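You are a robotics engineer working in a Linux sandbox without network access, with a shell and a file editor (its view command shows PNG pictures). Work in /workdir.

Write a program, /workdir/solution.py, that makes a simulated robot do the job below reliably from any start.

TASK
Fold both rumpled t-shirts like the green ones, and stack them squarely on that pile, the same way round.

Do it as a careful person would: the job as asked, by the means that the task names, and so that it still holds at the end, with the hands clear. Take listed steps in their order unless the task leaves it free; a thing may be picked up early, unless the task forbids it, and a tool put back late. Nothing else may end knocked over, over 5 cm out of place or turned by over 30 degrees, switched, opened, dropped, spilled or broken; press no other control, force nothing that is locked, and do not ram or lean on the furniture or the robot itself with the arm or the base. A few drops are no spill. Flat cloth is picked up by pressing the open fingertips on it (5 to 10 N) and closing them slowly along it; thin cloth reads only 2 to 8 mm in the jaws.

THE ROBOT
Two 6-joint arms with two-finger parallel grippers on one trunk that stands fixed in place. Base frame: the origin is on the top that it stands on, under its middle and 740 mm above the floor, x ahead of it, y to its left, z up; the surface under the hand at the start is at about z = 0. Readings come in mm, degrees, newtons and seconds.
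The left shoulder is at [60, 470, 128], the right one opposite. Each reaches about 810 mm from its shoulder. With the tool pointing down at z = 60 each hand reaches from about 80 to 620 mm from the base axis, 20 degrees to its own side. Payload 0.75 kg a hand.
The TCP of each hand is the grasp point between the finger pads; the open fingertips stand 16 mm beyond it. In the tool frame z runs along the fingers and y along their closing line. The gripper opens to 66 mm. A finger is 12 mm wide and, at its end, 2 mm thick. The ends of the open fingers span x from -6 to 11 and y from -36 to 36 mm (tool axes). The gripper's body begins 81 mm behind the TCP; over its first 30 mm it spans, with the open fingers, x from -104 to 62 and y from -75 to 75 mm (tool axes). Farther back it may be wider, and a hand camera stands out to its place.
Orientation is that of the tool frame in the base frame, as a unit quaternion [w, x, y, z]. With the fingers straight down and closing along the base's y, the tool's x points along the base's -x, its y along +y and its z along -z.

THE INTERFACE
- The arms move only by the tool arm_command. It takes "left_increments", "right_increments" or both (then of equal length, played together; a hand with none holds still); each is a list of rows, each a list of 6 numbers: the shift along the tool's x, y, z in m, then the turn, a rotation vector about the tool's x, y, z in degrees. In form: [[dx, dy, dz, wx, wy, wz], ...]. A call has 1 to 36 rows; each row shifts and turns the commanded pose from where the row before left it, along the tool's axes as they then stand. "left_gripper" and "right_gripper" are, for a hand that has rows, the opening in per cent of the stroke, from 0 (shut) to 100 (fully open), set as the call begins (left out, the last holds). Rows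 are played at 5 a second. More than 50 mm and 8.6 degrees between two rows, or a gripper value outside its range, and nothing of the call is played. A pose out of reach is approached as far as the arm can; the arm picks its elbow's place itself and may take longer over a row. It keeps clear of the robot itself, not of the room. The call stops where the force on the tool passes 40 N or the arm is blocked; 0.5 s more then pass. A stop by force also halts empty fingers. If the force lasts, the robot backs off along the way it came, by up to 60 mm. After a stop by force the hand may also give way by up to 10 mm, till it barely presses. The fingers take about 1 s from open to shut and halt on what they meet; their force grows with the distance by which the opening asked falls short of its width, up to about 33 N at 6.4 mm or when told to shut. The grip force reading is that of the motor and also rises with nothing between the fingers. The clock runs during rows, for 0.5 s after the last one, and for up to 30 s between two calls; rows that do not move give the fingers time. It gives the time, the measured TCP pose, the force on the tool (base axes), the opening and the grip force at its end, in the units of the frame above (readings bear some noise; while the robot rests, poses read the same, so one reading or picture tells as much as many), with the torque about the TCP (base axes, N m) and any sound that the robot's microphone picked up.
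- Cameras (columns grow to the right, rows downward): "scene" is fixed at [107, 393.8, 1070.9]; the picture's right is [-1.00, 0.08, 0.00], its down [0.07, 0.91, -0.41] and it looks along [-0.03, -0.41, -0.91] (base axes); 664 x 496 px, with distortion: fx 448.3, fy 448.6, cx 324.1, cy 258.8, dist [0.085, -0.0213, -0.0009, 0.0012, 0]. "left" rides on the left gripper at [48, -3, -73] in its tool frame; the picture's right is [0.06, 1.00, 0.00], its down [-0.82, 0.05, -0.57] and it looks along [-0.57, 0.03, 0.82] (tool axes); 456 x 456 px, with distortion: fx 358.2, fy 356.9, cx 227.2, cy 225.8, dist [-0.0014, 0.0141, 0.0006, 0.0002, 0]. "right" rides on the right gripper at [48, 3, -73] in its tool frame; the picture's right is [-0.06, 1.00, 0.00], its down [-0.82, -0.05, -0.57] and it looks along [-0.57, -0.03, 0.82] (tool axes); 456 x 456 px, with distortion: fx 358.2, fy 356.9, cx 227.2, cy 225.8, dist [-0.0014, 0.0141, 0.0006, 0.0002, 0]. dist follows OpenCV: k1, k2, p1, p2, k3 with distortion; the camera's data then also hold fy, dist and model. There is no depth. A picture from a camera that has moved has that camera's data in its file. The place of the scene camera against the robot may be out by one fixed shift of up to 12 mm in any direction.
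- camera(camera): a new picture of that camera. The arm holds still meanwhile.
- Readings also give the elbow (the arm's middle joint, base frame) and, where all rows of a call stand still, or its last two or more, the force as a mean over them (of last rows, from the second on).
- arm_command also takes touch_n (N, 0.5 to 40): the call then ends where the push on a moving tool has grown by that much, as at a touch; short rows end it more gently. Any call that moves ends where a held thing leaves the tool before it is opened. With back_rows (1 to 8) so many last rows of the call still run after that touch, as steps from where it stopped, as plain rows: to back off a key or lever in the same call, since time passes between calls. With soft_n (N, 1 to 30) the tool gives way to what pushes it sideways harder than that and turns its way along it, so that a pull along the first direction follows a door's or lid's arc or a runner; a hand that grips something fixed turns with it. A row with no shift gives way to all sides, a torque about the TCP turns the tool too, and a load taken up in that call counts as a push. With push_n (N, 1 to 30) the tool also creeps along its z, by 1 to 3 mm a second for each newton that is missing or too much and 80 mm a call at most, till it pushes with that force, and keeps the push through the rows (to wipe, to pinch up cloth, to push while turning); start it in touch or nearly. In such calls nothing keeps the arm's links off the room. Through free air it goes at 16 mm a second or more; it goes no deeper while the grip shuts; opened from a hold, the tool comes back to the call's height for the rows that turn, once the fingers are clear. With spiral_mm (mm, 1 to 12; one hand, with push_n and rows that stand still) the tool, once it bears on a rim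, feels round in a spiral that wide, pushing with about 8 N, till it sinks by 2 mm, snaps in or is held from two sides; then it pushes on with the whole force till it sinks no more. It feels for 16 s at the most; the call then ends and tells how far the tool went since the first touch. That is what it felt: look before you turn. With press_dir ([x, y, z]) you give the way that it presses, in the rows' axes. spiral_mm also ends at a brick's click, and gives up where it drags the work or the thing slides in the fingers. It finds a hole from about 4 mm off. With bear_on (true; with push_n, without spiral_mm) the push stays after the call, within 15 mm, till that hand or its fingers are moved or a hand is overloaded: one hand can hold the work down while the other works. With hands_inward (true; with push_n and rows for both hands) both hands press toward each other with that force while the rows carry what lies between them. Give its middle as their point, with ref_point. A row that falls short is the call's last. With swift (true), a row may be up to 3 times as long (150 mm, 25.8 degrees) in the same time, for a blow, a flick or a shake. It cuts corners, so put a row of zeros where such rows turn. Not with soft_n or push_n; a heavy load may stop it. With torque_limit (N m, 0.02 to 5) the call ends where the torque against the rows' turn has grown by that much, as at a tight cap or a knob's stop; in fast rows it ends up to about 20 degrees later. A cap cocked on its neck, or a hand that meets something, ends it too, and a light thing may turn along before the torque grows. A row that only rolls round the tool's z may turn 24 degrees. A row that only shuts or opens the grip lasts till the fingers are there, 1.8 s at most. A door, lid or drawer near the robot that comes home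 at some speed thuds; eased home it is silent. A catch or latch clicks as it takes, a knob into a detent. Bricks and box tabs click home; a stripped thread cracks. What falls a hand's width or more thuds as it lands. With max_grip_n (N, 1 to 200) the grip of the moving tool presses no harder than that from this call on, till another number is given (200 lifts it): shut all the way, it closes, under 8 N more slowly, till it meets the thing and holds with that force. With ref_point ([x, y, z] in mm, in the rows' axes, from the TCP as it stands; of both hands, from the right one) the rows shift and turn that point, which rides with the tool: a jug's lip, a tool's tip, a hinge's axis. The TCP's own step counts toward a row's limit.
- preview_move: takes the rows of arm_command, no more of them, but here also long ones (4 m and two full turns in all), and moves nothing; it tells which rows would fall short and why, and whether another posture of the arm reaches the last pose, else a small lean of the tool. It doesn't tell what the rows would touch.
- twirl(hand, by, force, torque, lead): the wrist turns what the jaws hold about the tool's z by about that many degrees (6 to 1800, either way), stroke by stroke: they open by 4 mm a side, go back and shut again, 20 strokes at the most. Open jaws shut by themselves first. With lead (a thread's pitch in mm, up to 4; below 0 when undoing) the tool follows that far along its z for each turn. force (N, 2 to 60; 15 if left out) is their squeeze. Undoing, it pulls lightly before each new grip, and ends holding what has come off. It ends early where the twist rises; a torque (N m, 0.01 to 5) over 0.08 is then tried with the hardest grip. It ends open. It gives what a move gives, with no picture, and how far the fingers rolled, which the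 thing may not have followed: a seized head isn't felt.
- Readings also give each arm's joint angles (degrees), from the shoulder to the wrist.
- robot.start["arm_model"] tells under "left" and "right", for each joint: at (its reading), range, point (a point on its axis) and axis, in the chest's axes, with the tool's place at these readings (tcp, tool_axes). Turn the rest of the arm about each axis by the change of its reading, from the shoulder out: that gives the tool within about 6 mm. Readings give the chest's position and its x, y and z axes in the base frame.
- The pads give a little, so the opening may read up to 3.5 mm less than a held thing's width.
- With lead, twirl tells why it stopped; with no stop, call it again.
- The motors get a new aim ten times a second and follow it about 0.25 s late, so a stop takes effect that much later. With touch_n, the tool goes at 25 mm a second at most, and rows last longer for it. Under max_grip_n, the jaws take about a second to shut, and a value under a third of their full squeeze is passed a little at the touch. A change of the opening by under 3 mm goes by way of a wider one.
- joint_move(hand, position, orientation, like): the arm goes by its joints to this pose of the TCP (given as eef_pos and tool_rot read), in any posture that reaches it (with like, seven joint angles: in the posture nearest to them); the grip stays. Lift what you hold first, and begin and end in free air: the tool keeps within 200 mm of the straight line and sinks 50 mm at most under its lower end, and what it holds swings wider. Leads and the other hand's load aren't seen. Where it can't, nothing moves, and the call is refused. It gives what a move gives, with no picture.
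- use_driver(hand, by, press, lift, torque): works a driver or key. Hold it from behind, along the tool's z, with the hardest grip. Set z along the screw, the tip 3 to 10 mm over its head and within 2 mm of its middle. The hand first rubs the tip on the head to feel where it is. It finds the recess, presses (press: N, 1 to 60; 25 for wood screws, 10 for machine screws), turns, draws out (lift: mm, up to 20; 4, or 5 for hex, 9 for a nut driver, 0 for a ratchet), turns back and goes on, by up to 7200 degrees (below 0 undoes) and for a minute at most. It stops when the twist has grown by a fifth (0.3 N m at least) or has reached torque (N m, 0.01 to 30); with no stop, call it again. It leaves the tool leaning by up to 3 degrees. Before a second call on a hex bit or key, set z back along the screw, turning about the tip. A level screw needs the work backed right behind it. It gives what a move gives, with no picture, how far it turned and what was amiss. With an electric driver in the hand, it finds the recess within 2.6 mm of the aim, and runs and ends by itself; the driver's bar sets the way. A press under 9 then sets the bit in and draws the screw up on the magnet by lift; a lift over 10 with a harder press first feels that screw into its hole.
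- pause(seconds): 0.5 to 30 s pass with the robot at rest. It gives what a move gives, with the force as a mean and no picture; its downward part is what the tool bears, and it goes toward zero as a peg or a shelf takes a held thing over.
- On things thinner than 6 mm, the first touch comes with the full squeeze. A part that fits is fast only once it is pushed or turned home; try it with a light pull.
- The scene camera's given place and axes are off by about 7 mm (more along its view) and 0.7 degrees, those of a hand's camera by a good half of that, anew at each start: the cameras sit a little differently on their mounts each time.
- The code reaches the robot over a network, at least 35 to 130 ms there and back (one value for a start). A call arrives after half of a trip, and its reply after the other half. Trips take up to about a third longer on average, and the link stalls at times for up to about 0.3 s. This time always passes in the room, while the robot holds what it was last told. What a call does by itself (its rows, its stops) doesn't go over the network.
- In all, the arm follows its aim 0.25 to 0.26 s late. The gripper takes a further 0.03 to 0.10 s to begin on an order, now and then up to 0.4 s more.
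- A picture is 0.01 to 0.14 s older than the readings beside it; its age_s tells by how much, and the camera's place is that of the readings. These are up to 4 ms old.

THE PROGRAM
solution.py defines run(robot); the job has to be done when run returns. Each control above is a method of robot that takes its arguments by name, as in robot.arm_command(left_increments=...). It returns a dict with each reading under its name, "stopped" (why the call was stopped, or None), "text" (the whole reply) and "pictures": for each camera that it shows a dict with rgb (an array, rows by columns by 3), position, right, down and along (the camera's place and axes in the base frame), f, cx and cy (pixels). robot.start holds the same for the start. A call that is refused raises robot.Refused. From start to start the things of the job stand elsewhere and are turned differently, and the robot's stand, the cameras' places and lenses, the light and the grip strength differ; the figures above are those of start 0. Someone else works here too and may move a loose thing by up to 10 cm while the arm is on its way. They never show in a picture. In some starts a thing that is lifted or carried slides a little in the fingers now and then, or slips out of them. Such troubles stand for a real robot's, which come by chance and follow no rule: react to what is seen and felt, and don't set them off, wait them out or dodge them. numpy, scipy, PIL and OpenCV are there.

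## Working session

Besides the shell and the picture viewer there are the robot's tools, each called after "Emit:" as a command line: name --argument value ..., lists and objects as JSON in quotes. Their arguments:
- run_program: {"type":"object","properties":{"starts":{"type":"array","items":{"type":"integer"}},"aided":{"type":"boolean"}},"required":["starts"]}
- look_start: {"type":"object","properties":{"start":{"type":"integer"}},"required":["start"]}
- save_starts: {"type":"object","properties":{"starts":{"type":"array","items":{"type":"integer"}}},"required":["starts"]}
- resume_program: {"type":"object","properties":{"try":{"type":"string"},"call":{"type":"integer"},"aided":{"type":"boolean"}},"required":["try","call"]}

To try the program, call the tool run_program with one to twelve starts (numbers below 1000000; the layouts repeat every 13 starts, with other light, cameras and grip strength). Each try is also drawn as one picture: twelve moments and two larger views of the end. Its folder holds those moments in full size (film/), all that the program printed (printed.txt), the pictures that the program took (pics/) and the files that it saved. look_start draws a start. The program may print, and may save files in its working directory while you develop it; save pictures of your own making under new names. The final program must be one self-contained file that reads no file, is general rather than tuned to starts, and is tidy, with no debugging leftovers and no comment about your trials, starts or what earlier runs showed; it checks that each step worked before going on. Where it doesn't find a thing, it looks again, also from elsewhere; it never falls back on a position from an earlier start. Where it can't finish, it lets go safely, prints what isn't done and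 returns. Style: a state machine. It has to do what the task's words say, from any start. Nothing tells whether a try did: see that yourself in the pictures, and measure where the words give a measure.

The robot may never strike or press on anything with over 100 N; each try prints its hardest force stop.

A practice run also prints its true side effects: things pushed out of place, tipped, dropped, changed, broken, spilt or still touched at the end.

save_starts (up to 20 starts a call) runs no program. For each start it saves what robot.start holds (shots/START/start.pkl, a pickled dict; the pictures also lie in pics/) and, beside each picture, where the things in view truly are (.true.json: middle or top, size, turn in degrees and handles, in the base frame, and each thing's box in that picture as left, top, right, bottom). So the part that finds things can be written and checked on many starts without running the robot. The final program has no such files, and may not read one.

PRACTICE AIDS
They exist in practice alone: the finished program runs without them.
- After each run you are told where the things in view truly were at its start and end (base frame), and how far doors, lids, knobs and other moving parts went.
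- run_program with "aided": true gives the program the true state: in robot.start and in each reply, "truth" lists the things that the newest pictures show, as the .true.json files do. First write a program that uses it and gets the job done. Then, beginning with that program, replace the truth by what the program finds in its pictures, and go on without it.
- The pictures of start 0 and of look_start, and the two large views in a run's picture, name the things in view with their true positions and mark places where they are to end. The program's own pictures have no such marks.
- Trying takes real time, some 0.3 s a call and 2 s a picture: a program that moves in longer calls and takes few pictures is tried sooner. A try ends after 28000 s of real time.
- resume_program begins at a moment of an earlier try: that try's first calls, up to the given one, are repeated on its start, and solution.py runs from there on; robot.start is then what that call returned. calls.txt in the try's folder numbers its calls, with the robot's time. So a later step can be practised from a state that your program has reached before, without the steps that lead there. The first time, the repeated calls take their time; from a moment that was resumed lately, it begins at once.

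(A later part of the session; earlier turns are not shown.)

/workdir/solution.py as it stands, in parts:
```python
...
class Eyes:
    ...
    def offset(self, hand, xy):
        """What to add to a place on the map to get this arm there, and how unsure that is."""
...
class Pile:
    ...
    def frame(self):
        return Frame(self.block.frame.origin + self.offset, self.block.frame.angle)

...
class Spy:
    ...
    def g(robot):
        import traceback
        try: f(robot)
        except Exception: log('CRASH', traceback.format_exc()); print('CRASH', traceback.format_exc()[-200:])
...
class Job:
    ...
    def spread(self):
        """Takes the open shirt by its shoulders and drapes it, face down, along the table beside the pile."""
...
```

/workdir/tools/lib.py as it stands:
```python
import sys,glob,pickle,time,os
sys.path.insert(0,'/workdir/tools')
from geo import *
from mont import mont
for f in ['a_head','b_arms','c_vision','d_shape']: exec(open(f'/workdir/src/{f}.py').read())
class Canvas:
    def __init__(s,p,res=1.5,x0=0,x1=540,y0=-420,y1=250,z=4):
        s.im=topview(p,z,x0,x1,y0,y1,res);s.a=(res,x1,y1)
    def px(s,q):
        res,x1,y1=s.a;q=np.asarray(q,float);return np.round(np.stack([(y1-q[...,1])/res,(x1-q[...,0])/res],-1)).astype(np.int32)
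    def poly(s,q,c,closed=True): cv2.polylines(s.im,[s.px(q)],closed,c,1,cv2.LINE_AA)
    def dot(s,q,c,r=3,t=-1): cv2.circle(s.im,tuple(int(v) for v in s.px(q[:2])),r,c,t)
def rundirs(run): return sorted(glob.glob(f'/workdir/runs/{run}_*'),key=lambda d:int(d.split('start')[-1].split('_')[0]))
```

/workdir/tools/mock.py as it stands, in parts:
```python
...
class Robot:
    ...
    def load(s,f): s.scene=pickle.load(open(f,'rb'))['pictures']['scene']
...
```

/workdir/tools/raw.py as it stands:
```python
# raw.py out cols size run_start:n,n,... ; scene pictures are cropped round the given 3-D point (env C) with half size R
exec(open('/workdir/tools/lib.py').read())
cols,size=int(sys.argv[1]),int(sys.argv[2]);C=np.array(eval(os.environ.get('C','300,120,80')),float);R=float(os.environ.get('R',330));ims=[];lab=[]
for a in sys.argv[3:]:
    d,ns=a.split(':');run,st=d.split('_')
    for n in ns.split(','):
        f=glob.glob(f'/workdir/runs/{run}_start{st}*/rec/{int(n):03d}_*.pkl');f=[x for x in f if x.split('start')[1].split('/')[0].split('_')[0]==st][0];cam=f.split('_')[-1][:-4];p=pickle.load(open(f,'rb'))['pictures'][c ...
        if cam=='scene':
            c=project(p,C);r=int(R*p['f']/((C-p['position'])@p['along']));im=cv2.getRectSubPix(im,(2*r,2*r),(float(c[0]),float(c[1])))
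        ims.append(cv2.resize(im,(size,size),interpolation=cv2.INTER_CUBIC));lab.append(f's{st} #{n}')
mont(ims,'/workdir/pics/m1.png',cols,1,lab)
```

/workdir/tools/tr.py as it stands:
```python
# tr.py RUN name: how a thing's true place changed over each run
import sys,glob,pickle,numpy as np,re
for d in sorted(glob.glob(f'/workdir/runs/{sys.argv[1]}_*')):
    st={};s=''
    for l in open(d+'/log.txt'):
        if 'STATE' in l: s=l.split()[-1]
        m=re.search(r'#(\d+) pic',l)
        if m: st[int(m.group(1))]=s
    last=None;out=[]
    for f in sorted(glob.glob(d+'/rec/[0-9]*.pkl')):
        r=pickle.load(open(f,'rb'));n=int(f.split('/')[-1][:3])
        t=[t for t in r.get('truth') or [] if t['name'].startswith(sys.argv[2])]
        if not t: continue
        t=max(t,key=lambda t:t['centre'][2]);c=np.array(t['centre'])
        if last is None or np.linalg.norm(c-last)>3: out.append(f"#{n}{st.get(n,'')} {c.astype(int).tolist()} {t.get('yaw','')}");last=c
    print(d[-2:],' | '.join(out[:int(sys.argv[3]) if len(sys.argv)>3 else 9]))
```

View /workdir/pics/m1.png

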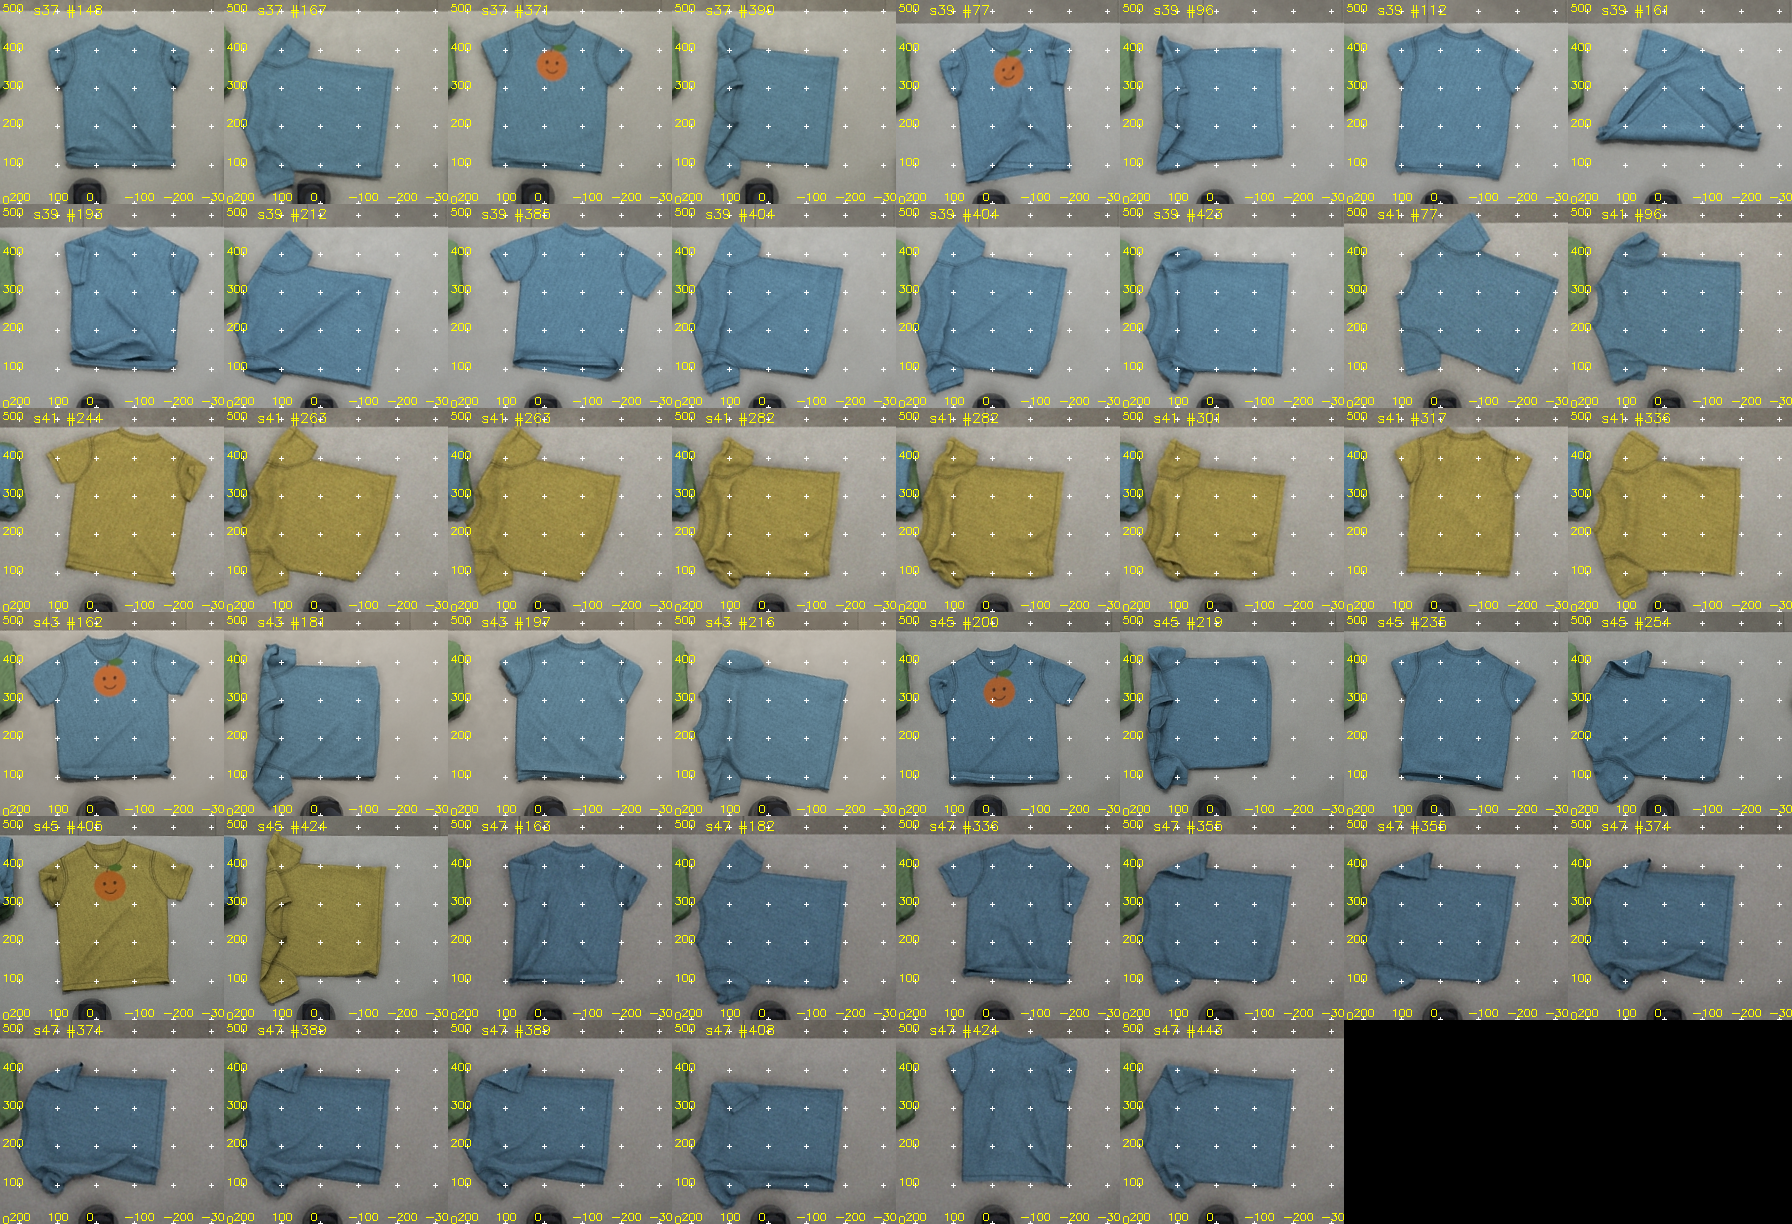

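```bash
cd /workdir && cat > tools/st.py <<'EOF'
# load a dumped state offline
import sys,os,gzip,pickle,glob,numpy as np
def load_state(run,st,n,src='/workdir/solution.py'):
    os.makedirs('/tmp/x_start0',exist_ok=True);os.chdir('/tmp/x_start0')
    G={};exec(compile(open(src).read(),src,'exec'),G)
    class R: last={};n=0
    job,state=G['restore'](R(),glob.glob(f'/workdir/runs/{run}_start{st}/rec/state_{n:03d}.gz')[0]);return G,job,state
EOF
cat > /tmp/s1.py <<'EOF'
exec(open('/workdir/tools/st.py').read())
for st,n in ((46,129),(46,145),(46,213),(46,230),(46,246),(46,313),(36,276),(37,355),(37,406)):
    G,J,s=load_state('016',st,n);G['P']['hold']=134+16*(st%2)
    A=J.arms;po=J.hands.postures;cf=A.can_follow
    def p2(g,c,**k):
        r=po(g,c,**k);print('   ',{h:x.centre.round().tolist() for h,x in g.items()},r[0] and {h:p.round().tolist() for h,p in r[0].items()},r[1]);return r
    def c2(w):
        r=cf(w);print('    follow',r,{h:x[0].round().tolist() for h,x in w.items()});return r
    J.hands.postures=p2;A.can_follow=c2
    print(st,n,J.shirt.frame.origin,J.shirt.frame.angle,J.eyes.offset('left',(100,0)),J.eyes.offset('right',(100,0)))
    try: J.spread()
    except Exception as e: print(repr(e))
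EOF
python /tmp/s1.py
```

```text
46 129 [103.37037482 -57.42483103] -4.5143346997615765 (array([-17.2343535 ,  -8.83727908]), np.float64(2.9894779338542525)) (array([-4.7851863 , -1.94731624]), np.float64(7.8722889673892))
    {'left': [436.0, 50.0], 'right': [410.0, -216.0]} {'left': [423.0, 49.0, 22.0, -95.0, -2.0, -2.0], 'right': [403.0, -213.0, 22.0, 85.0, -2.0, 2.0]} 220.6572345027845
    follow False {'left': [74.0, -163.0, 261.0, -5.0, 32.0, 0.0], 'right': [350.0, -171.0, 246.0, 175.0, 22.0, 0.0]}
    {'left': [410.0, -216.0], 'right': [436.0, 50.0]} None inf
46 145 [ 89.20155493 -66.79770683] -2.591538009482491 (array([-15.97440503,  -6.86598442]), np.float64(2.586506861115608)) (array([4.28305286, 9.94674728]), np.float64(5.589152326491574))
    {'left': [432.0, 52.0], 'right': [414.0, -216.0]} {'left': [418.0, 49.0, 22.0, -93.0, -2.0, -2.0], 'right': [407.0, -213.0, 22.0, 87.0, -2.0, 2.0]} 221.58772968099137
    follow False {'left': [75.0, -161.0, 251.0, -5.0, 32.0, 0.0], 'right': [352.0, -169.0, 247.0, 175.0, 22.0, 0.0]}
    {'left': [414.0, -216.0], 'right': [432.0, 52.0]} None inf
46 213 [ 94.23274562 -48.48292921] -6.422941432090141 (array([-15.5539389 ,  -6.97716923]), np.float64(2.483825803456347)) (array([ 6.13207369, 11.41915147]), np.float64(4.846931212639305))
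    {'left': [450.0, 46.0], 'right': [420.0, -220.0]} {'left': [437.0, 44.0, 22.0, -96.0, 4.0, -9.0], 'right': [412.0, -216.0, 22.0, 84.0, -2.0, 2.0]} 329.1707824087635
    follow False {'left': [75.0, -161.0, 252.0, -5.0, 32.0, 0.0], 'right': [352.0, -168.0, 246.0, 175.0, 22.0, 0.0]}
    {'left': [420.0, -220.0], 'right': [450.0, 46.0]} None inf
46 230 [ 86.81893807 -21.92579562] -1.1489209171305106 (array([-15.50710927,  -6.88350997]), np.float64(2.316714904014517)) (array([ 6.71243531, 12.5798747 ]), np.float64(4.526418774820169))
    {'left': [434.0, 105.0], 'right': [426.0, -163.0]} {'left': [422.0, 103.0, 22.0, -91.0, -2.0, -2.0], 'right': [420.0, -158.0, 22.0, 89.0, -2.0, 2.0]} 219.0994907180086
    follow False {'left': [75.0, -160.0, 252.0, -5.0, 32.0, 0.0], 'right': [352.0, -167.0, 247.0, 175.0, 22.0, 0.0]}
    {'left': [426.0, -163.0], 'right': [434.0, 105.0]} None inf
46 246 [108.94177756 -60.80187405] 1.8984639784142985 (array([-15.48028049,  -6.91033875]), np.float64(2.2014696739748674)) (array([ 7.25881515, 12.03349485]), np.float64(4.242187354537097))
    {'left': [446.0, 84.0], 'right': [450.0, -184.0]} {'left': [433.0, 82.0, 22.0, -88.0, -2.0, -2.0], 'right': [443.0, -179.0, 22.0, 92.0, -2.0, 2.0]} 237.62885752579393
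    follow False {'left': [76.0, -160.0, 253.0, -5.0, 32.0, 0.0], 'right': [352.0, -167.0, 247.0, 175.0, 22.0, 0.0]}
    {'left': [450.0, -184.0], 'right': [446.0, 84.0]} None inf
46 313 [ 92.68968918 -42.62526717] -8.161084245757507 (array([-15.33247611,  -6.83733322]), np.float64(2.160862152660164)) (array([ 8.10349325, 11.33695538]), np.float64(4.106236764636408))
    {'left': [457.0, 41.0], 'right': [414.0, -224.0]} {'left': [443.0, 39.0, 22.0, -98.0, 4.0, -10.0], 'right': [407.0, -221.0, 22.0, 82.0, -2.0, 2.0]} 329.9958787839832
    follow False {'left': [76.0, -160.0, 252.0, -5.0, 32.0, 0.0], 'right': [353.0, -167.0, 246.0, 175.0, 22.0, 0.0]}
    {'left': [414.0, -224.0], 'right': [457.0, 41.0]} None inf
36 276 [183.29382627 131.93022177] -70.14738549719965 (array([19.97073593, -2.63726432]), np.float64(3.0870538663174454)) (array([20.47110432, -5.75028598]), np.float64(4.261076101376171))
    {'left': [424.0, -140.0], 'right': [169.0, -224.0]} {'left': [439.0, -137.0, 22.0, -40.0, 47.0, 18.0], 'right': [187.0, -227.0, 22.0, 20.0, 2.0, 2.0]} 8006.258187561462
    follow False {'left': [112.0, -145.0, 252.0, 175.0, 32.0, 0.0], 'right': [374.0, -170.0, 251.0, 175.0, 22.0, 0.0]}
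    {'left': [169.0, -224.0], 'right': [424.0, -140.0]} {'left': [185.0, -224.0, 22.0, -100.0, 46.0, -20.0], 'right': [440.0, -143.0, 22.0, 20.0, 1.0, 3.0]} 7942.497849392094
    follow False {'left': [372.0, -165.0, 252.0, -365.0, 32.0, 0.0], 'right': [113.0, -148.0, 251.0, -185.0, 22.0, 0.0]}
37 355 [ 67.49164371 -11.1534128 ] -0.19545982717784227 (array([-18.75866624, -22.3831247 ]), np.float64(2.1660771131102994)) (array([-16.86647055, -24.15795554]), np.float64(3.5175226158929394))
    {'left': [390.0, 138.0], 'right': [394.0, -162.0]} {'left': [370.0, 113.0, 22.0, -90.0, -2.0, -2.0], 'right': [375.0, -194.0, 22.0, 90.0, -2.0, 2.0]} 202.93053122128305
    follow False {'left': [73.0, -164.0, 248.0, -5.0, 32.0, 0.0], 'right': [366.0, -200.0, 242.0, 175.0, 22.0, 0.0]}
    {'left': [394.0, -162.0], 'right': [390.0, 138.0]} None inf
37 406 [ 70.36128275 -12.47764639] -3.3354044838695813 (array([-19.19693931, -23.0471083 ]), np.float64(1.8210622978822306)) (array([-16.36697651, -24.14968587]), np.float64(3.3547526116550097))
    {'left': [408.0, 118.0], 'right': [390.0, -181.0]} {'left': [387.0, 94.0, 22.0, -93.0, -2.0, -2.0], 'right': [370.0, -213.0, 22.0, 87.0, -2.0, 2.0]} 209.41543142288924
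    follow False {'left': [72.0, -166.0, 248.0, -5.0, 32.0, 0.0], 'right': [365.0, -200.0, 243.0, 175.0, 22.0, 0.0]}
    {'left': [390.0, -181.0], 'right': [408.0, 118.0]} None inf
```

```bash
cd /workdir && for s in 37 39 42 43 44 45 46; do echo == $s; grep -B9 'SETBACK Blocked' runs/016_start$s/log.txt | grep -v -e 'pic ' -e resync | cut -c9-230; done
```

```text
== 37
   #242 t=376.2 l n=7 p=[195.8, -52.3, 21.7] F=[-1.4, 7.1, 6.8] o=45.0 ff=0.3 push_n=5 
   #242 t=376.2 r n=7 p=[239.9, -218.5, 19.3] F=[-1.8, -4.3, 13.1] o=45.0 ff=0.5 push_n=5 
contact left miss [-1.4, 0.5] z 1.7 F 6.8
contact right miss [-0.3, -2.2] z -0.67 F 13.1
   #245 t=377.6 l n=6 p=[198.1, -62.4, 29.4] F=[-1.0, 2.2, 1.2] o=6.2 ff=19.7 left_gripper=0 right_gripper=0 STOP stopped in row 3 (right hand): the force on the tool passed its limit at 40 N (the readings are from after t
   #245 t=377.6 r n=6 p=[240.1, -217.4, 19.3] F=[-1.4, 3.5, 4.4] o=6.0 ff=20.3 left_gripper=0 right_gripper=0 STOP stopped in row 3 (right hand): the force on the tool passed its limit at 40 N (the readings are from after 
      text: stops so far: 1, the hardest at 40 N
SETBACK Blocked('stopped in row 3 (right hand): the force on the tool passed its limit at 40 N (the readings are from after the stop); the commanded pose is now the measured one')
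== 39
contact left miss [-2.0, -0.6] z 5.12 F 11.6
contact right miss [-1.3, -1.0] z 0.51 F 10.8
   #119 t=186.0 l n=4 p=[419.3, 81.6, 22.3] F=[-1.0, -0.7, 13.3] o=2.6 ff=26.2 left_gripper=0 right_gripper=0 
   #119 t=186.0 r n=4 p=[391.6, -203.9, 17.8] F=[-2.1, -1.8, 17.7] o=2.9 ff=25.9 left_gripper=0 right_gripper=0 
pinched left miss [-15.6, 4.7] 6.3 2.6
pinched right miss [-15.6, -4.0] 1.79 2.9
   #120 t=189.2 l n=18 p=[202.7, 24.4, 360.2] F=[1.5, -3.9, 3.0] o=2.6 ff=25.6  STOP stopped in row 13 (left hand): the force on the tool passed its limit at 40 N (the readings are from after the
   #120 t=189.2 r n=18 p=[385.2, -189.5, 365.9] F=[4.2, 3.3, 4.3] o=2.3 ff=26.2  STOP stopped in row 13 (left hand): the force on the tool passed its limit at 40 N (the readings are from after the
      text: stops so far: 1, the hardest at 40 N
SETBACK Blocked('stopped in row 13 (left hand): the force on the tool passed its limit at 40 N (the readings are from after the stop); the commanded pose is now the measured one')
STATE recover
   #122 t=190.8 l n=9 p=[204.5, 24.3, 311.5] F=[-0.1, 1.5, -2.4] o=2.6 ff=25.7  STOP stopped in row 5 (right hand): the force on the tool passed its limit at 45 N (the readings are from after the
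   #122 t=190.8 r n=9 p=[383.5, -191.1, 359.8] F=[-0.2, -0.3, 2.2] o=2.3 ff=26.1  STOP stopped in row 5 (right hand): the force on the tool passed its limit at 45 N (the readings are from after the
      text: stops so far: 2, the hardest at 45 N
SETBACK Blocked('stopped in row 5 (right hand): the force on the tool passed its limit at 45 N (the readings are from after the stop); the commanded pose is now the measured one')
== 42
   #316 t=455.8 r n=13 p=[336.1, -282.6, 138.7] F=[0.3, -0.3, 0.3] o=3.0 ff=28.3  
pinch {'left': [277.0, -166.0, 22.0, -87.0, 29.0, -8.0]} 166.52
   #318 t=459.6 l n=13 p=[304.2, -164.8, 104.7] F=[1.1, 8.8, 27.5] o=44.1 ff=0.0 swift=True left_gripper=67 
match left [305.5, -172.5] guess [-19.4, -8.1] got [-11.4, -14.1] 0.96
   #321 t=461.5 l n=5 p=[303.2, -166.5, 97.2] F=[1.7, -3.3, 3.3] o=44.1 ff=0.1  STOP stopped in row 5 (left hand): the force on the tool passed its limit at 40 N (the readings are from after the 
      text: stops so far: 1, the hardest at 40 N
SETBACK Blocked('stopped in row 5 (left hand): the force on the tool passed its limit at 40 N (the readings are from after the stop) (hand on the other arm); the commanded pose is now the measured one')
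== 43
   #377 t=599.1 r n=14 p=[102.8, -139.0, 70.5] F=[0.4, 0.3, 1.8] o=43.8 ff=0.1 swift=True right_gripper=67 
match right [103.8, -140.9] guess [-9.2, 5.3] got [-17.2, 7.3] 0.96
   #380 t=600.9 r n=3 p=[83.7, -135.8, 30.8] F=[-1.3, -0.2, 2.1] o=43.8 ff=0.0  
   #381 t=602.6 r n=5 p=[84.8, -135.4, 19.7] F=[-0.2, -2.2, 12.2] o=44.2 ff=0.5 push_n=6 
contact right miss [1.2, -0.5] z 3.7 F 12.2
   #382 t=603.8 r n=4 p=[71.8, -141.7, 19.4] F=[0.7, 0.9, 6.4] o=1.6 ff=33.2 right_gripper=0 STOP stopped in row 1 (right hand): the force on the tool passed its limit at 40 N (the readings are from after the
      text: stops so far: 1, the hardest at 40 N
SETBACK Blocked('stopped in row 1 (right hand): the force on the tool passed its limit at 40 N (the readings are from after the stop); the commanded pose is now the measured one')
== 44
   #488 t=676.4 r n=3 p=[280.0, -285.1, 29.4] F=[-0.2, 0.2, 1.4] o=43.7 ff=0.1  
   #489 t=678.0 r n=5 p=[278.3, -283.1, 19.6] F=[-1.4, -1.4, 9.5] o=43.7 ff=0.0 push_n=6 
contact right miss [-1.3, 0.1] z 3.59 F 9.5
   #490 t=679.4 r n=4 p=[279.8, -283.2, 19.1] F=[-0.2, -1.0, 11.3] o=4.4 ff=29.8 right_gripper=0 
pinched right miss [-12.1, 20.1] 3.08 4.4
   #491 t=682.6 l n=13 p=[380.9, 471.0, 213.1] F=[-1.4, 0.0, -0.5] o=45.3 ff=0.0 swift=True 
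   #491 t=682.6 r n=13 p=[193.3, 80.9, 495.1] F=[-2.0, -4.8, -5.4] o=3.9 ff=29.9 swift=True 
   #492 t=685.7 r n=13 p=[312.2, -219.8, 202.6] F=[-0.7, 0.0, -2.3] o=3.9 ff=29.7  STOP stopped in row 13 (right hand): the force on the tool passed its limit at 40 N (the readings are from after th
      text: stops so far: 1, the hardest at 40 N
SETBACK Blocked('stopped in row 13 (right hand): the force on the tool passed its limit at 40 N (the readings are from after the stop); the commanded pose is now the measured one')
== 45
match right [192.0, -257.5] guess [3.5, -17.2] got [5.5, -15.2] 0.99
   #101 t=164.2 r n=3 p=[196.0, -257.9, 27.6] F=[-0.2, 0.1, 1.5] o=44.3 ff=0.0  
   #102 t=165.8 r n=5 p=[194.5, -254.8, 17.6] F=[0.6, -0.1, 1.0] o=44.3 ff=0.1 push_n=6 
   #103 t=167.0 r n=3 p=[194.2, -254.3, 16.1] F=[-3.7, -3.0, 22.9] o=44.5 ff=0.3 push_n=6 
contact right miss [-0.1, -1.0] z 0.09 F 22.9
   #104 t=168.2 r n=4 p=[203.2, -271.2, 15.7] F=[0.7, -0.6, 4.6] o=2.3 ff=31.0 right_gripper=0 STOP stopped in row 3 (right hand): the force on the tool passed its limit at 48 N (the readings are from after the
      text: stops so far: 1, the hardest at 48 N
SETBACK Blocked('stopped in row 3 (right hand): the force on the tool passed its limit at 48 N (the readings are from after the stop); the commanded pose is now the measured one')
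== 46
   #320 t=532.8 r n=3 p=[93.9, -164.5, 15.4] F=[-0.3, -1.7, 14.7] o=34.0 ff=0.4 push_n=6 
contact left miss [-0.4, 1.8] z 4.69 F 13.6
contact right miss [0.4, -1.5] z -0.61 F 14.7
   #321 t=539.0 l n=4 p=[112.0, 76.9, 20.3] F=[-0.4, -2.0, 11.8] o=5.5 ff=2.5 left_gripper=0 right_gripper=0 
   #321 t=539.0 r n=4 p=[93.8, -164.9, 14.6] F=[0.3, 0.3, 7.4] o=4.0 ff=3.2 left_gripper=0 right_gripper=0 
pinched left miss [14.8, 14.8] 4.29 5.5
pinched right miss [-9.9, 12.3] -1.41 4.0
   #322 t=540.4 l n=12 p=[111.0, 83.3, 58.3] F=[-0.2, -0.1, 1.0] o=0.0 ff=17.9  STOP stopped in row 4 (left hand): the held thing left the tool; the commanded pose is now the measured one
   #322 t=540.4 r n=12 p=[91.2, -169.3, 59.2] F=[-0.1, 1.1, 1.6] o=3.8 ff=2.5  STOP stopped in row 4 (left hand): the held thing left the tool; the commanded pose is now the measured one
SETBACK Blocked('stopped in row 4 (left hand): the held thing left the tool; the commanded pose is now the measured one')

   #422 t=679.6 r n=7 p=[254.9, -198.9, 17.8] F=[0.5, 0.4, 1.4] o=45.2 ff=0.1 push_n=5 
   #423 t=680.8 r n=3 p=[254.7, -198.2, 16.3] F=[-2.1, -6.5, 18.2] o=45.8 ff=0.9 push_n=5 
contact left miss [-2.2, 0.9] z 4.79 F 5.2
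contact right miss [-0.9, -2.4] z -3.68 F 18.2
   #426 t=682.2 l n=6 p=[212.2, -55.0, 31.3] F=[-1.9, 3.4, 1.4] o=6.2 ff=24.0 left_gripper=0 right_gripper=0 STOP stopped in row 3 (right hand): the force on the tool passed its limit at 40 N (the readings are from after t
   #426 t=682.2 r n=6 p=[253.5, -196.6, 13.9] F=[-0.3, 1.4, 2.1] o=28.5 ff=0.0 left_gripper=0 right_gripper=0 STOP stopped in row 3 (right hand): the force on the tool passed its limit at 40 N (the readings are from after 
      text: stops so far: 1, the hardest at 40 N
SETBACK Blocked('stopped in row 3 (right hand): the force on the tool passed its limit at 40 N (the readings are from after the stop); the commanded pose is now the measured one')
```

```bash
cd /workdir && ls runs/016_start39/rec | grep -E '^1(1|2)' | tr '\n' ' '; ls runs/016_start44/rec | grep -E '^4(6|7|8|9)' | tr '\n' ' '; C=270,-50,150 R=380 python tools/raw.py 4 440 016_39:121,128 016_44:461,479,484,493 016_42:317,322
```

```text
112_scene.pkl 114_scene.pkl 115_left.pkl 116_right.pkl 121_scene.pkl 123_scene.pkl 128_scene.pkl 460_scene.pkl 461_scene.pkl 463_scene.pkl 464_left.pkl 465_right.pkl 479_scene.pkl 480_scene.pkl 484_scene.pkl 486_scene.pkl 487_right.pkl 493_scene.pkl 498_scene.pkl 
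```

View /workdir/pics/m1.png

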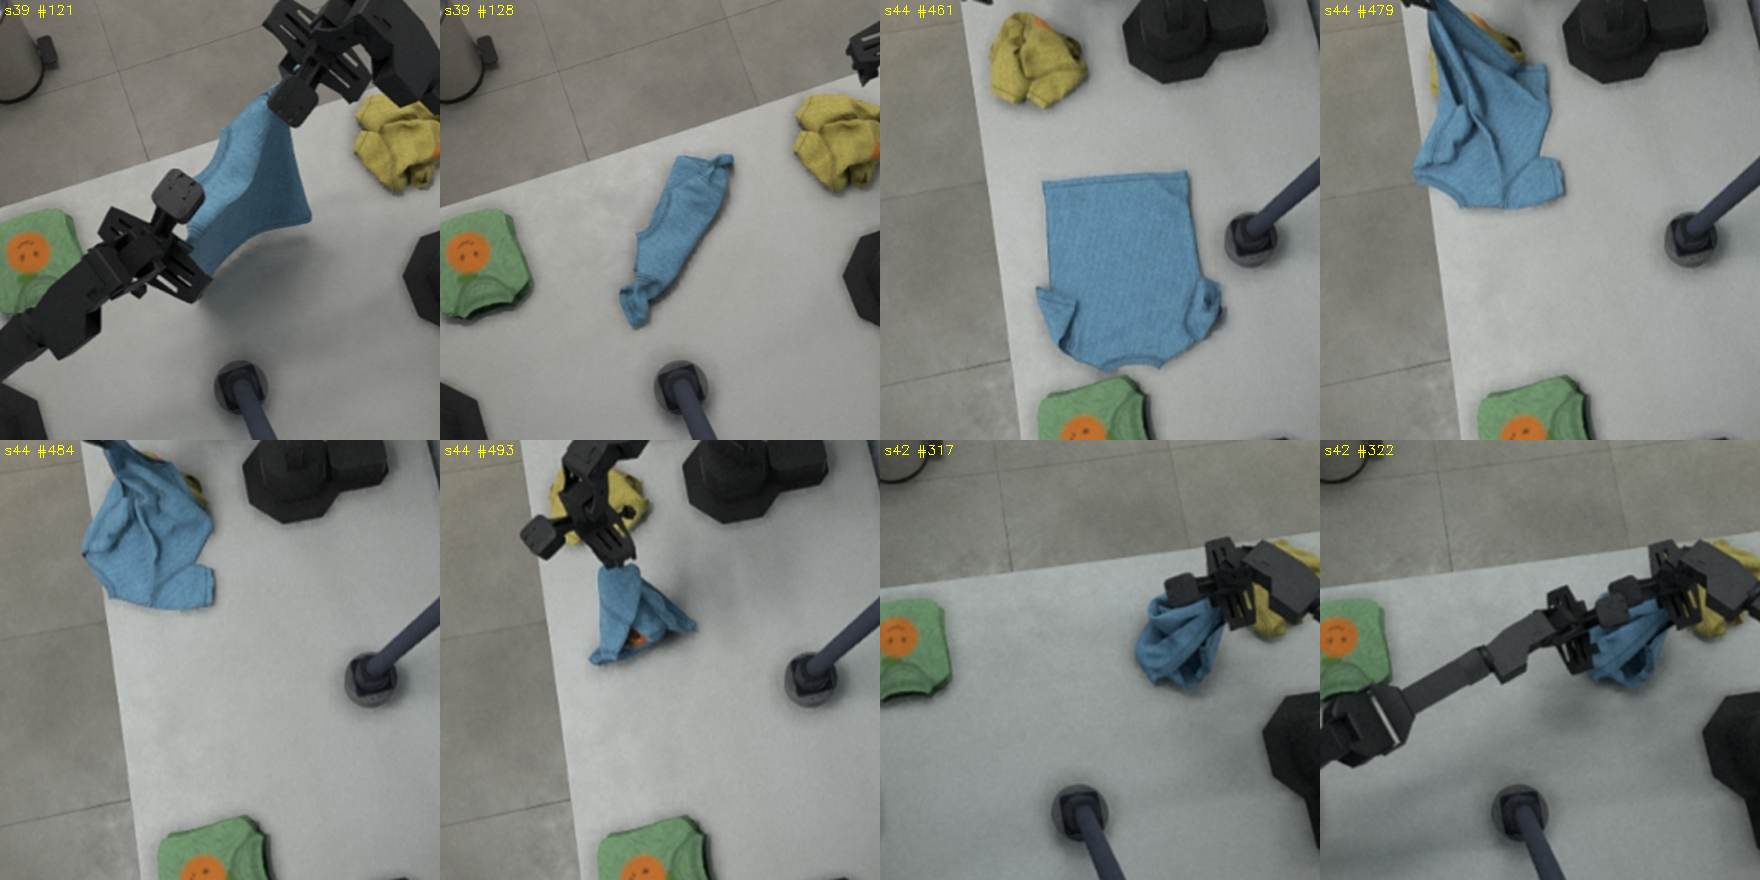

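```bash
cd /workdir && grep -E '^\[(119|12[0-6]),' runs/016_start39/lags.txt; grep -E '^ *(119|12[0-4])\b' runs/016_start39/calls.txt | cut -c1-400; python - <<'EOF'
import pickle
for st,n in ((39,121),(39,123),(44,493)):
    r=pickle.load(open(f'/workdir/runs/016_start{st}/rec/{n}_scene.pkl','rb'))
    print({k:r[k] for k in r if 'joint' in k or 'elbow' in k or 'eef' in k})
EOF
awk '/#460 /,/#484 /' runs/016_start44/log.txt | grep -v -e ' l n=' -e resync| cut -c9-150
```

```text
[119, "left", [412.92, 86.27, 3.78, -95.48, -3.12, -3.42], [418.71, 83.52, 6.3, -95.84, -1.75, -2.27], [46.4, 42.8, 0.0, 63.8, 2.3, 75.2, -50.2], false]
[119, "right", [387.32, -208.78, -1.21, 85.01, -2.53, 2.52], [390.76, -205.64, 1.79, 85.22, -1.3, 2.21], [37.7, 24.0, 0.0, 98.3, 2.5, 59.2, -48.8], false]
[124, "left", [205.93, 18.94, 50.0, -52.34, 10.72, 0.0], [206.67, 15.64, 63.24, -52.62, 11.52, 0.32], [72.2, 20.1, 0.0, 92.3, -0.4, 56.1, 19.7], false]
[124, "right", [390.46, -187.74, 50.0, 129.35, 11.19, 0.0], [394.57, -187.18, 54.63, 128.88, 11.77, -0.12], [40.5, 13.6, 0.0, 104.2, -0.2, 50.4, -88.3], false]
[125, "left", [205.93, 18.94, 50.0, -52.34, 10.72, 0.0], [206.99, 15.15, 61.25, -52.36, 11.84, 0.35], [72.2, 20.2, 0.0, 92.6, -0.4, 55.5, 20.0], false]
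[125, "right", [390.46, -187.74, 50.0, 129.35, 11.19, 0.0], [394.05, -186.84, 53.83, 128.78, 11.82, 0.01], [40.5, 13.7, 0.0, 104.2, -0.1, 50.3, -88.3], false]
[126, "left", [205.93, 18.94, 125.0, -52.34, 10.72, 0.0], [206.93, 19.2, 119.11, -52.31, 9.82, 0.38], [72.1, 17.3, 0.0, 85.2, -0.4, 67.7, 19.9], false]
[126, "right", [390.46, -187.74, 125.0, 129.35, 11.19, 0.0], [390.25, -189.25, 114.73, 129.39, 9.91, 0.08], [40.6, 9.7, 0.0, 97.1, 0.0, 63.3, -88.8], false]
119 186.0 s arm_command
120 189.2 s arm_command
121 189.2 s camera
122 190.8 s arm_command
123 190.9 s camera
124 193.3 s arm_command
{'left_eef_pos': [202.7, 24.4, 360.2], 'left_joint angles': [73.3, 5.9, 0.0, 62.0, -2.6, 82.1, 20.8], 'left_elbow': [85.9, 384.1, 419.9], 'right_eef_pos': [385.2, -189.5, 365.9], 'right_joint angles': [41.0, 4.7, 0.0, 59.9, -0.5, 93.5, -88.4], 'right_elbow': [122.8, -414.9, 422.1], "left joints allow a turn about the tool's z of": [190.0, -150.0], "right joints allow a turn about the tool's z of": [260.0, -80.0]}
{'left_eef_pos': [204.5, 24.3, 311.5], 'left_joint angles': [72.7, 5.2, 0.0, 71.6, -1.7, 76.4, 20.4], 'left_elbow': [85.9, 386.8, 421.0], 'right_eef_pos': [383.5, -191.1, 359.8], 'right_joint angles': [40.8, -1.2, 0.0, 70.3, -0.1, 82.9, -88.6], 'right_elbow': [99.9, -434.9, 429.0], "left joints allow a turn about the tool's z of": [190.0, -150.0], "right joints allow a turn about the tool's z of": [260.0, -80.0]}
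{'left_eef_pos': [380.4, 470.8, 213.1], 'left_joint angles': [-0.1, -7.4, 0.0, 101.3, 0.0, 85.9, -0.2], 'left_elbow': [79.9, 470.0, 433.0], 'right_eef_pos': [312.2, -219.8, 202.6], 'right_joint angles': [45.1, -8.7, 0.0, 105.6, -0.6, 70.4, 20.0], 'right_elbow': [68.9, -461.0, 434.0], "left joints allow a turn about the tool's z of": [170.0, -170.0], "right joints allow a turn about the tool's z of": [150.0, -190.0]}
   #460 pic scene
look 109172.0 0.0
open? 0.89 [239.2, -187.6] 84.67 print 0.0 collar 40.92 widths [285.4, 287.2, 285.7] lengths [383.0, 386.4] sleeves [36.9, 25.2]
STATE fold_side
   #461 pic scene
look 109104.0 0.0
frame [236.4, -186.5] 84.46
pinch {'left': [401.0, 93.0, 22.0, -96.0, -2.0, -2.0], 'right': [367.0, -174.0, 22.0, 84.0, -2.0, 2.0]} 37.21
   #462 t=651.0 r n=12 p=[369.0, -171.0, 49.2] F=[0.4, 0.6, 1.4] o=36.1 ff=0.1 swift=True left_gripper=55 right_gripper=55 
   #463 pic scene
   #464 pic left
match left [406.4, 96.1] guess [-3.6, 6.4] got [-3.6, 2.4] 0.97
   #465 pic right
match right [368.2, -172.9] guess [-7.1, 4.0] got [-3.1, 4.0] 0.98
   #466 t=652.5 r n=2 p=[371.7, -172.4, 26.3] F=[1.4, 1.3, 1.2] o=36.1 ff=0.1  
   #467 t=654.0 r n=5 p=[372.6, -171.8, 17.1] F=[-3.3, -3.8, 17.6] o=35.2 ff=0.0 push_n=6 
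contact left miss [1.2, 0.8] z -2.02 F 8.8
contact right miss [-0.8, 0.1] z 0.18 F 17.6
   #468 t=656.0 r n=7 p=[360.5, -170.7, 17.5] F=[4.9, 2.1, 13.0] o=2.3 ff=30.6 left_gripper=0 right_gripper=0 
pinched left miss [-2.8, -0.5] -0.9 3.5
pinched right miss [-6.8, 0.4] 1.48 2.3
   #469 t=657.1 r n=2 p=[354.8, -171.7, 36.1] F=[3.2, 4.1, -1.4] o=2.3 ff=29.9  
   traced {'left': [-2, -4, 4, 0, 1, -1], 'right': [-1, 2, 6, 1, 0, 0]}
   #470 t=658.3 r n=2 p=[327.8, -167.2, 58.6] F=[2.4, 3.2, -0.9] o=2.3 ff=30.5  
   traced {'left': [2, 1, 1, 0, 0, 0], 'right': [2, 0, 0, 0, 1, 0]}
   #471 t=659.2 r n=2 p=[307.3, -164.0, 54.3] F=[2.3, 4.2, -1.2] o=2.3 ff=30.3  
   traced {'left': [-1, 2, -3, 0, 0, 0], 'right': [-1, -1, -1, 0, 0, 0]}
   #472 t=660.0 r n=1 p=[292.9, -164.2, 39.4] F=[1.6, 4.0, -0.3] o=2.3 ff=29.5  
   traced {'left': [0, 1, -1, 0, 0, 0], 'right': [0, 0, -3, 0, 0, 0]}
   #473 t=660.8 r n=1 p=[293.5, -163.7, 37.4] F=[0.8, 1.7, 1.5] o=2.3 ff=29.8  
   traced {'left': [-1, 1, -4, 0, -1, 0], 'right': [-1, -1, -6, 0, -1, 0]}
   #474 t=661.8 r n=1 p=[293.7, -164.6, 36.5] F=[0.0, 1.1, 1.6] o=22.3 ff=0.0 left_gripper=33 right_gripper=33 
   #475 t=662.7 r n=1 p=[280.3, -164.6, 30.2] F=[1.2, 3.9, -0.7] o=22.3 ff=0.1  
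   traced {'left': [-1, -2, 5, 0, 1, 0], 'right': [-2, 2, 7, 0, 1, 0]}
   #476 t=663.5 r n=1 p=[263.9, -160.3, 36.6] F=[1.6, 3.5, -1.7] o=22.3 ff=0.2  
   traced {'left': [-1, -1, 0, 0, 0, 0], 'right': [0, -1, 1, 0, 0, 0]}
   #477 t=664.5 r n=2 p=[256.7, -160.7, 106.4] F=[-0.2, -0.1, -3.1] o=22.3 ff=0.1  
STATE fold_side
   #478 t=667.1 r n=10 p=[376.9, -466.0, 202.4] F=[-0.6, 0.6, -2.0] o=22.3 ff=0.0 swift=True 
   #479 pic scene
look 88460.0 0.01
SETBACK Setback('the shirt does not lie where it was spread')
STATE recover
   #480 pic scene
   #481 t=668.7 r n=1 p=[381.0, -469.6, 211.2] F=[1.2, 0.6, -1.3] o=45.3 ff=0.0 left_gripper=68 right_gripper=68 
   #482 t=669.7 r n=2 p=[378.5, -469.5, 289.3] F=[-2.2, 0.1, -2.4] o=45.3 ff=0.1  
STATE assess
   #483 t=670.9 r n=3 p=[382.5, -470.6, 217.2] F=[3.9, -0.4, 1.4] o=45.3 ff=0.1 swift=True 
   #484 pic scene
```

```bash
cd /workdir && python tools/tr.py 016 folded | cut -c1-600; for s in 36 37 38 39 40 41 43 45; do echo == $s; awk '/STATE/{on=($NF=="stack")} on' runs/016_start$s/log.txt | grep -E 'match|contact|pinched|pic scene' | cut -c9-120 | tr '\n' ';' | sed 's/  */ /g; s/pic scene//g'; echo; done
```

```text
36 #0 [350, 294, 30] 91.0 | #225check_stack [340, 275, 30] 99.0 | #260assess [331, 273, 30] 88.0
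37 #0 [350, 294, 30] 91.0
38 #0 [350, 294, 30] 91.0 | #442check_stack [346, 288, 30] 95.0
39 #0 [350, 294, 30] 91.0
40 #0 [350, 294, 30] 91.0 | #231check_stack [341, 271, 30] 97.0 | #244unfurl [337, 266, 10] 93.0 | #251unfurl [341, 271, 30] 97.0
41 #0 [350, 294, 30] 91.0 | #192check_stack [341, 284, 30] 97.0
42 #0 [350, 294, 30] 91.0
43 #0 [350, 294, 30] 91.0
44 #0 [350, 294, 30] 91.0
45 #0 [350, 294, 30] 91.0
46 #0 [350, 294, 30] 91.0
47 #0 [350, 294, 30] 91.0 | #63open_out [342, 290, 10] 89.0 | #78assess [348, 295, 30] 92.0
== 36
 #197 ; #199 ;match left [244.2, -48.3] guess [19.1, -0.2] got [17.1, 1.8] 0.97;match right [284.8, -212.4] guess [17.6, -3.7] got [15.6, -3.7] 0.99;contact left miss [-2.7, 0.5] z 3.49 F 9.5;contact right miss [-1.0, -1.2] z 0.19 F 9.2;pinched left miss [0.1, -1.2] 6.55 5.9;pinched right miss [-2.4, 3.0] 5.19 3.9; #211 ; #218 ; #382 ; #384 ;match left [226.3, -34.7] guess [18.7, -0.2] got [16.7, -0.2] 0.99;match right [282.1, -172.2] guess [17.7, -3.5] got [15.7, -5.5] 0.99;contact left miss [-0.5, 1.9] z 3.92 F 12.5;contact right miss [-0.5, -1.0] z 0.2 F 12.7;pinched left miss [2.7, 1.1] 7.78 5.9;pinched right miss [-4.9, 2.1] 4.82 5.5; #396 ; #403 ;
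== 37
 #236 ; #238 ;match left [198.7, -53.5] guess [-18.6, -22.9] got [-22.6, -22.9] 0.98;match right [242.1, -221.2] guess [-17.6, -31.6] got [-19.6, -33.6] 0.99;contact left miss [-1.4, 0.5] z 1.7 F 6.8;contact right miss [-0.3, -2.2] z -0.67 F 13.1; #252 ; #254 ;match left [195.9, -64.8] guess [-19.6, -22.9] got [-21.6, -22.9] 0.98;match right [242.1, -218.7] guess [-17.8, -31.7] got [-19.8, -31.7] 0.99;contact left miss [-1.3, 0.0] z 2.1 F 6.9;contact right miss [-0.9, -1.2] z -0.69 F 7.1;pinched left miss [-1.2, 0.5] 8.45 8.8;pinched right miss [-3.0, 1.9] 3.72 6.2; #266 ; #273 ;
== 38
 #414 ; #416 ;match left [218.8, 9.0] guess [26.1, 41.6] got [26.1, 41.6] 0.99;match right [262.5, -148.9] guess [14.0, 29.0] got [16.0, 23.0] 0.99;contact left miss [-1.1, 0.3] z -3.13 F 12.5;contact right miss [-1.0, -1.8] z 3.12 F 5.7;pinched left miss [0.7, 0.3] -2.77 6.1;pinched right miss [-5.2, 3.0] 9.26 5.0; #428 ; #435 ;
== 39
 #281 ; #283 ;match left [234.8, -40.0] guess [5.4, -14.9] got [1.4, -10.9] 0.99;match right [279.3, -206.8] guess [11.0, -9.9] got [7.0, -7.9] 0.99;contact left miss [-0.7, 0.9] z 6.41 F 8.6;contact right miss [-0.2, -2.5] z -0.9 F 10.5;pinched left miss [-1.9, -4.2] 11.16 3.6;pinched right miss [-2.4, 0.9] 3.37 6.0; #295 ; #302 ;
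== 40
 #203 ; #205 ;match left [227.6, -22.1] guess [18.2, 13.3] got [18.2, 9.3] 0.98;match right [279.0, -180.1] guess [17.1, -6.9] got [17.1, -6.9] 0.99;contact left miss [-2.7, 1.9] z -2.68 F 12.5;contact right miss [-0.1, -2.3] z -1.8 F 5.1;pinched left miss [-2.0, 0.0] -1.37 7.0;pinched right miss [-1.3, 1.5] 1.31 6.0; #217 ; #224 ; #413 ;
== 41
 #164 ; #166 ;match left [232.0, -42.4] guess [1.9, -5.6] got [-0.1, 0.4] 0.99;match right [256.9, -190.9] guess [-1.7, -1.9] got [-1.7, -1.9] 0.99;contact left miss [-0.5, 1.3] z 1.0 F 11.4;contact right miss [-0.2, -0.7] z 5.02 F 10.4;pinched left miss [0.9, 0.6] 5.56 5.9;pinched right miss [-1.7, 1.7] 11.35 7.0; #178 ; #185 ; #405 ; #407 ;match left [229.3, -20.1] guess [0.1, -3.0] got [-1.9, -1.0] 0.99;match right [269.1, -166.0] guess [-1.0, -2.9] got [-1.0, -2.9] 0.99;contact left miss [-1.9, 0.4] z 1.01 F 9.8;contact right miss [-1.2, -1.7] z 2.4 F 11.3;pinched left miss [-0.4, 0.6] 7.09 6.2;pinched right miss [-4.2, -0.3] 9.26 5.3; #419 ; #426 ;
== 43
 #285 ; #287 ;match left [212.9, -21.5] guess [-3.2, -4.6] got [-1.2, -6.6] 0.99;match right [261.4, -186.2] guess [-6.7, 5.4] got [-4.7, 1.4] 0.99;contact left miss [-0.9, 2.1] z 0.01 F 10.5;contact right miss [-0.4, -0.2] z 3.02 F 5.5;pinched left miss [-0.5, 1.5] 6.12 4.8;pinched right miss [-5.3, 2.4] 10.23 5.8; #299 ; #306 ;
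== 45
 #323 ; #325 ;match left [212.4, -62.3] guess [-7.0, -24.9] got [-7.0, -20.9] 0.98;match right [270.8, -207.8] guess [2.5, -17.2] got [2.5, -21.2] 0.99;contact left miss [-1.7, 0.5] z 4.21 F 6.2;contact right miss [-0.6, -1.4] z -0.59 F 10.7;pinched left miss [-1.3, -0.1] 10.79 3.8;pinched right miss [-2.6, 2.0] 2.65 3.0; #337 ; #344 ;
```

```bash
cd /workdir && C=340,270,90 R=210 COLS=6 python tools/pk.py 016 stack '[-3,-2,-1]' 290 '(36,37,38,39,40,41,43,45)'
```

```text
(no output)
```

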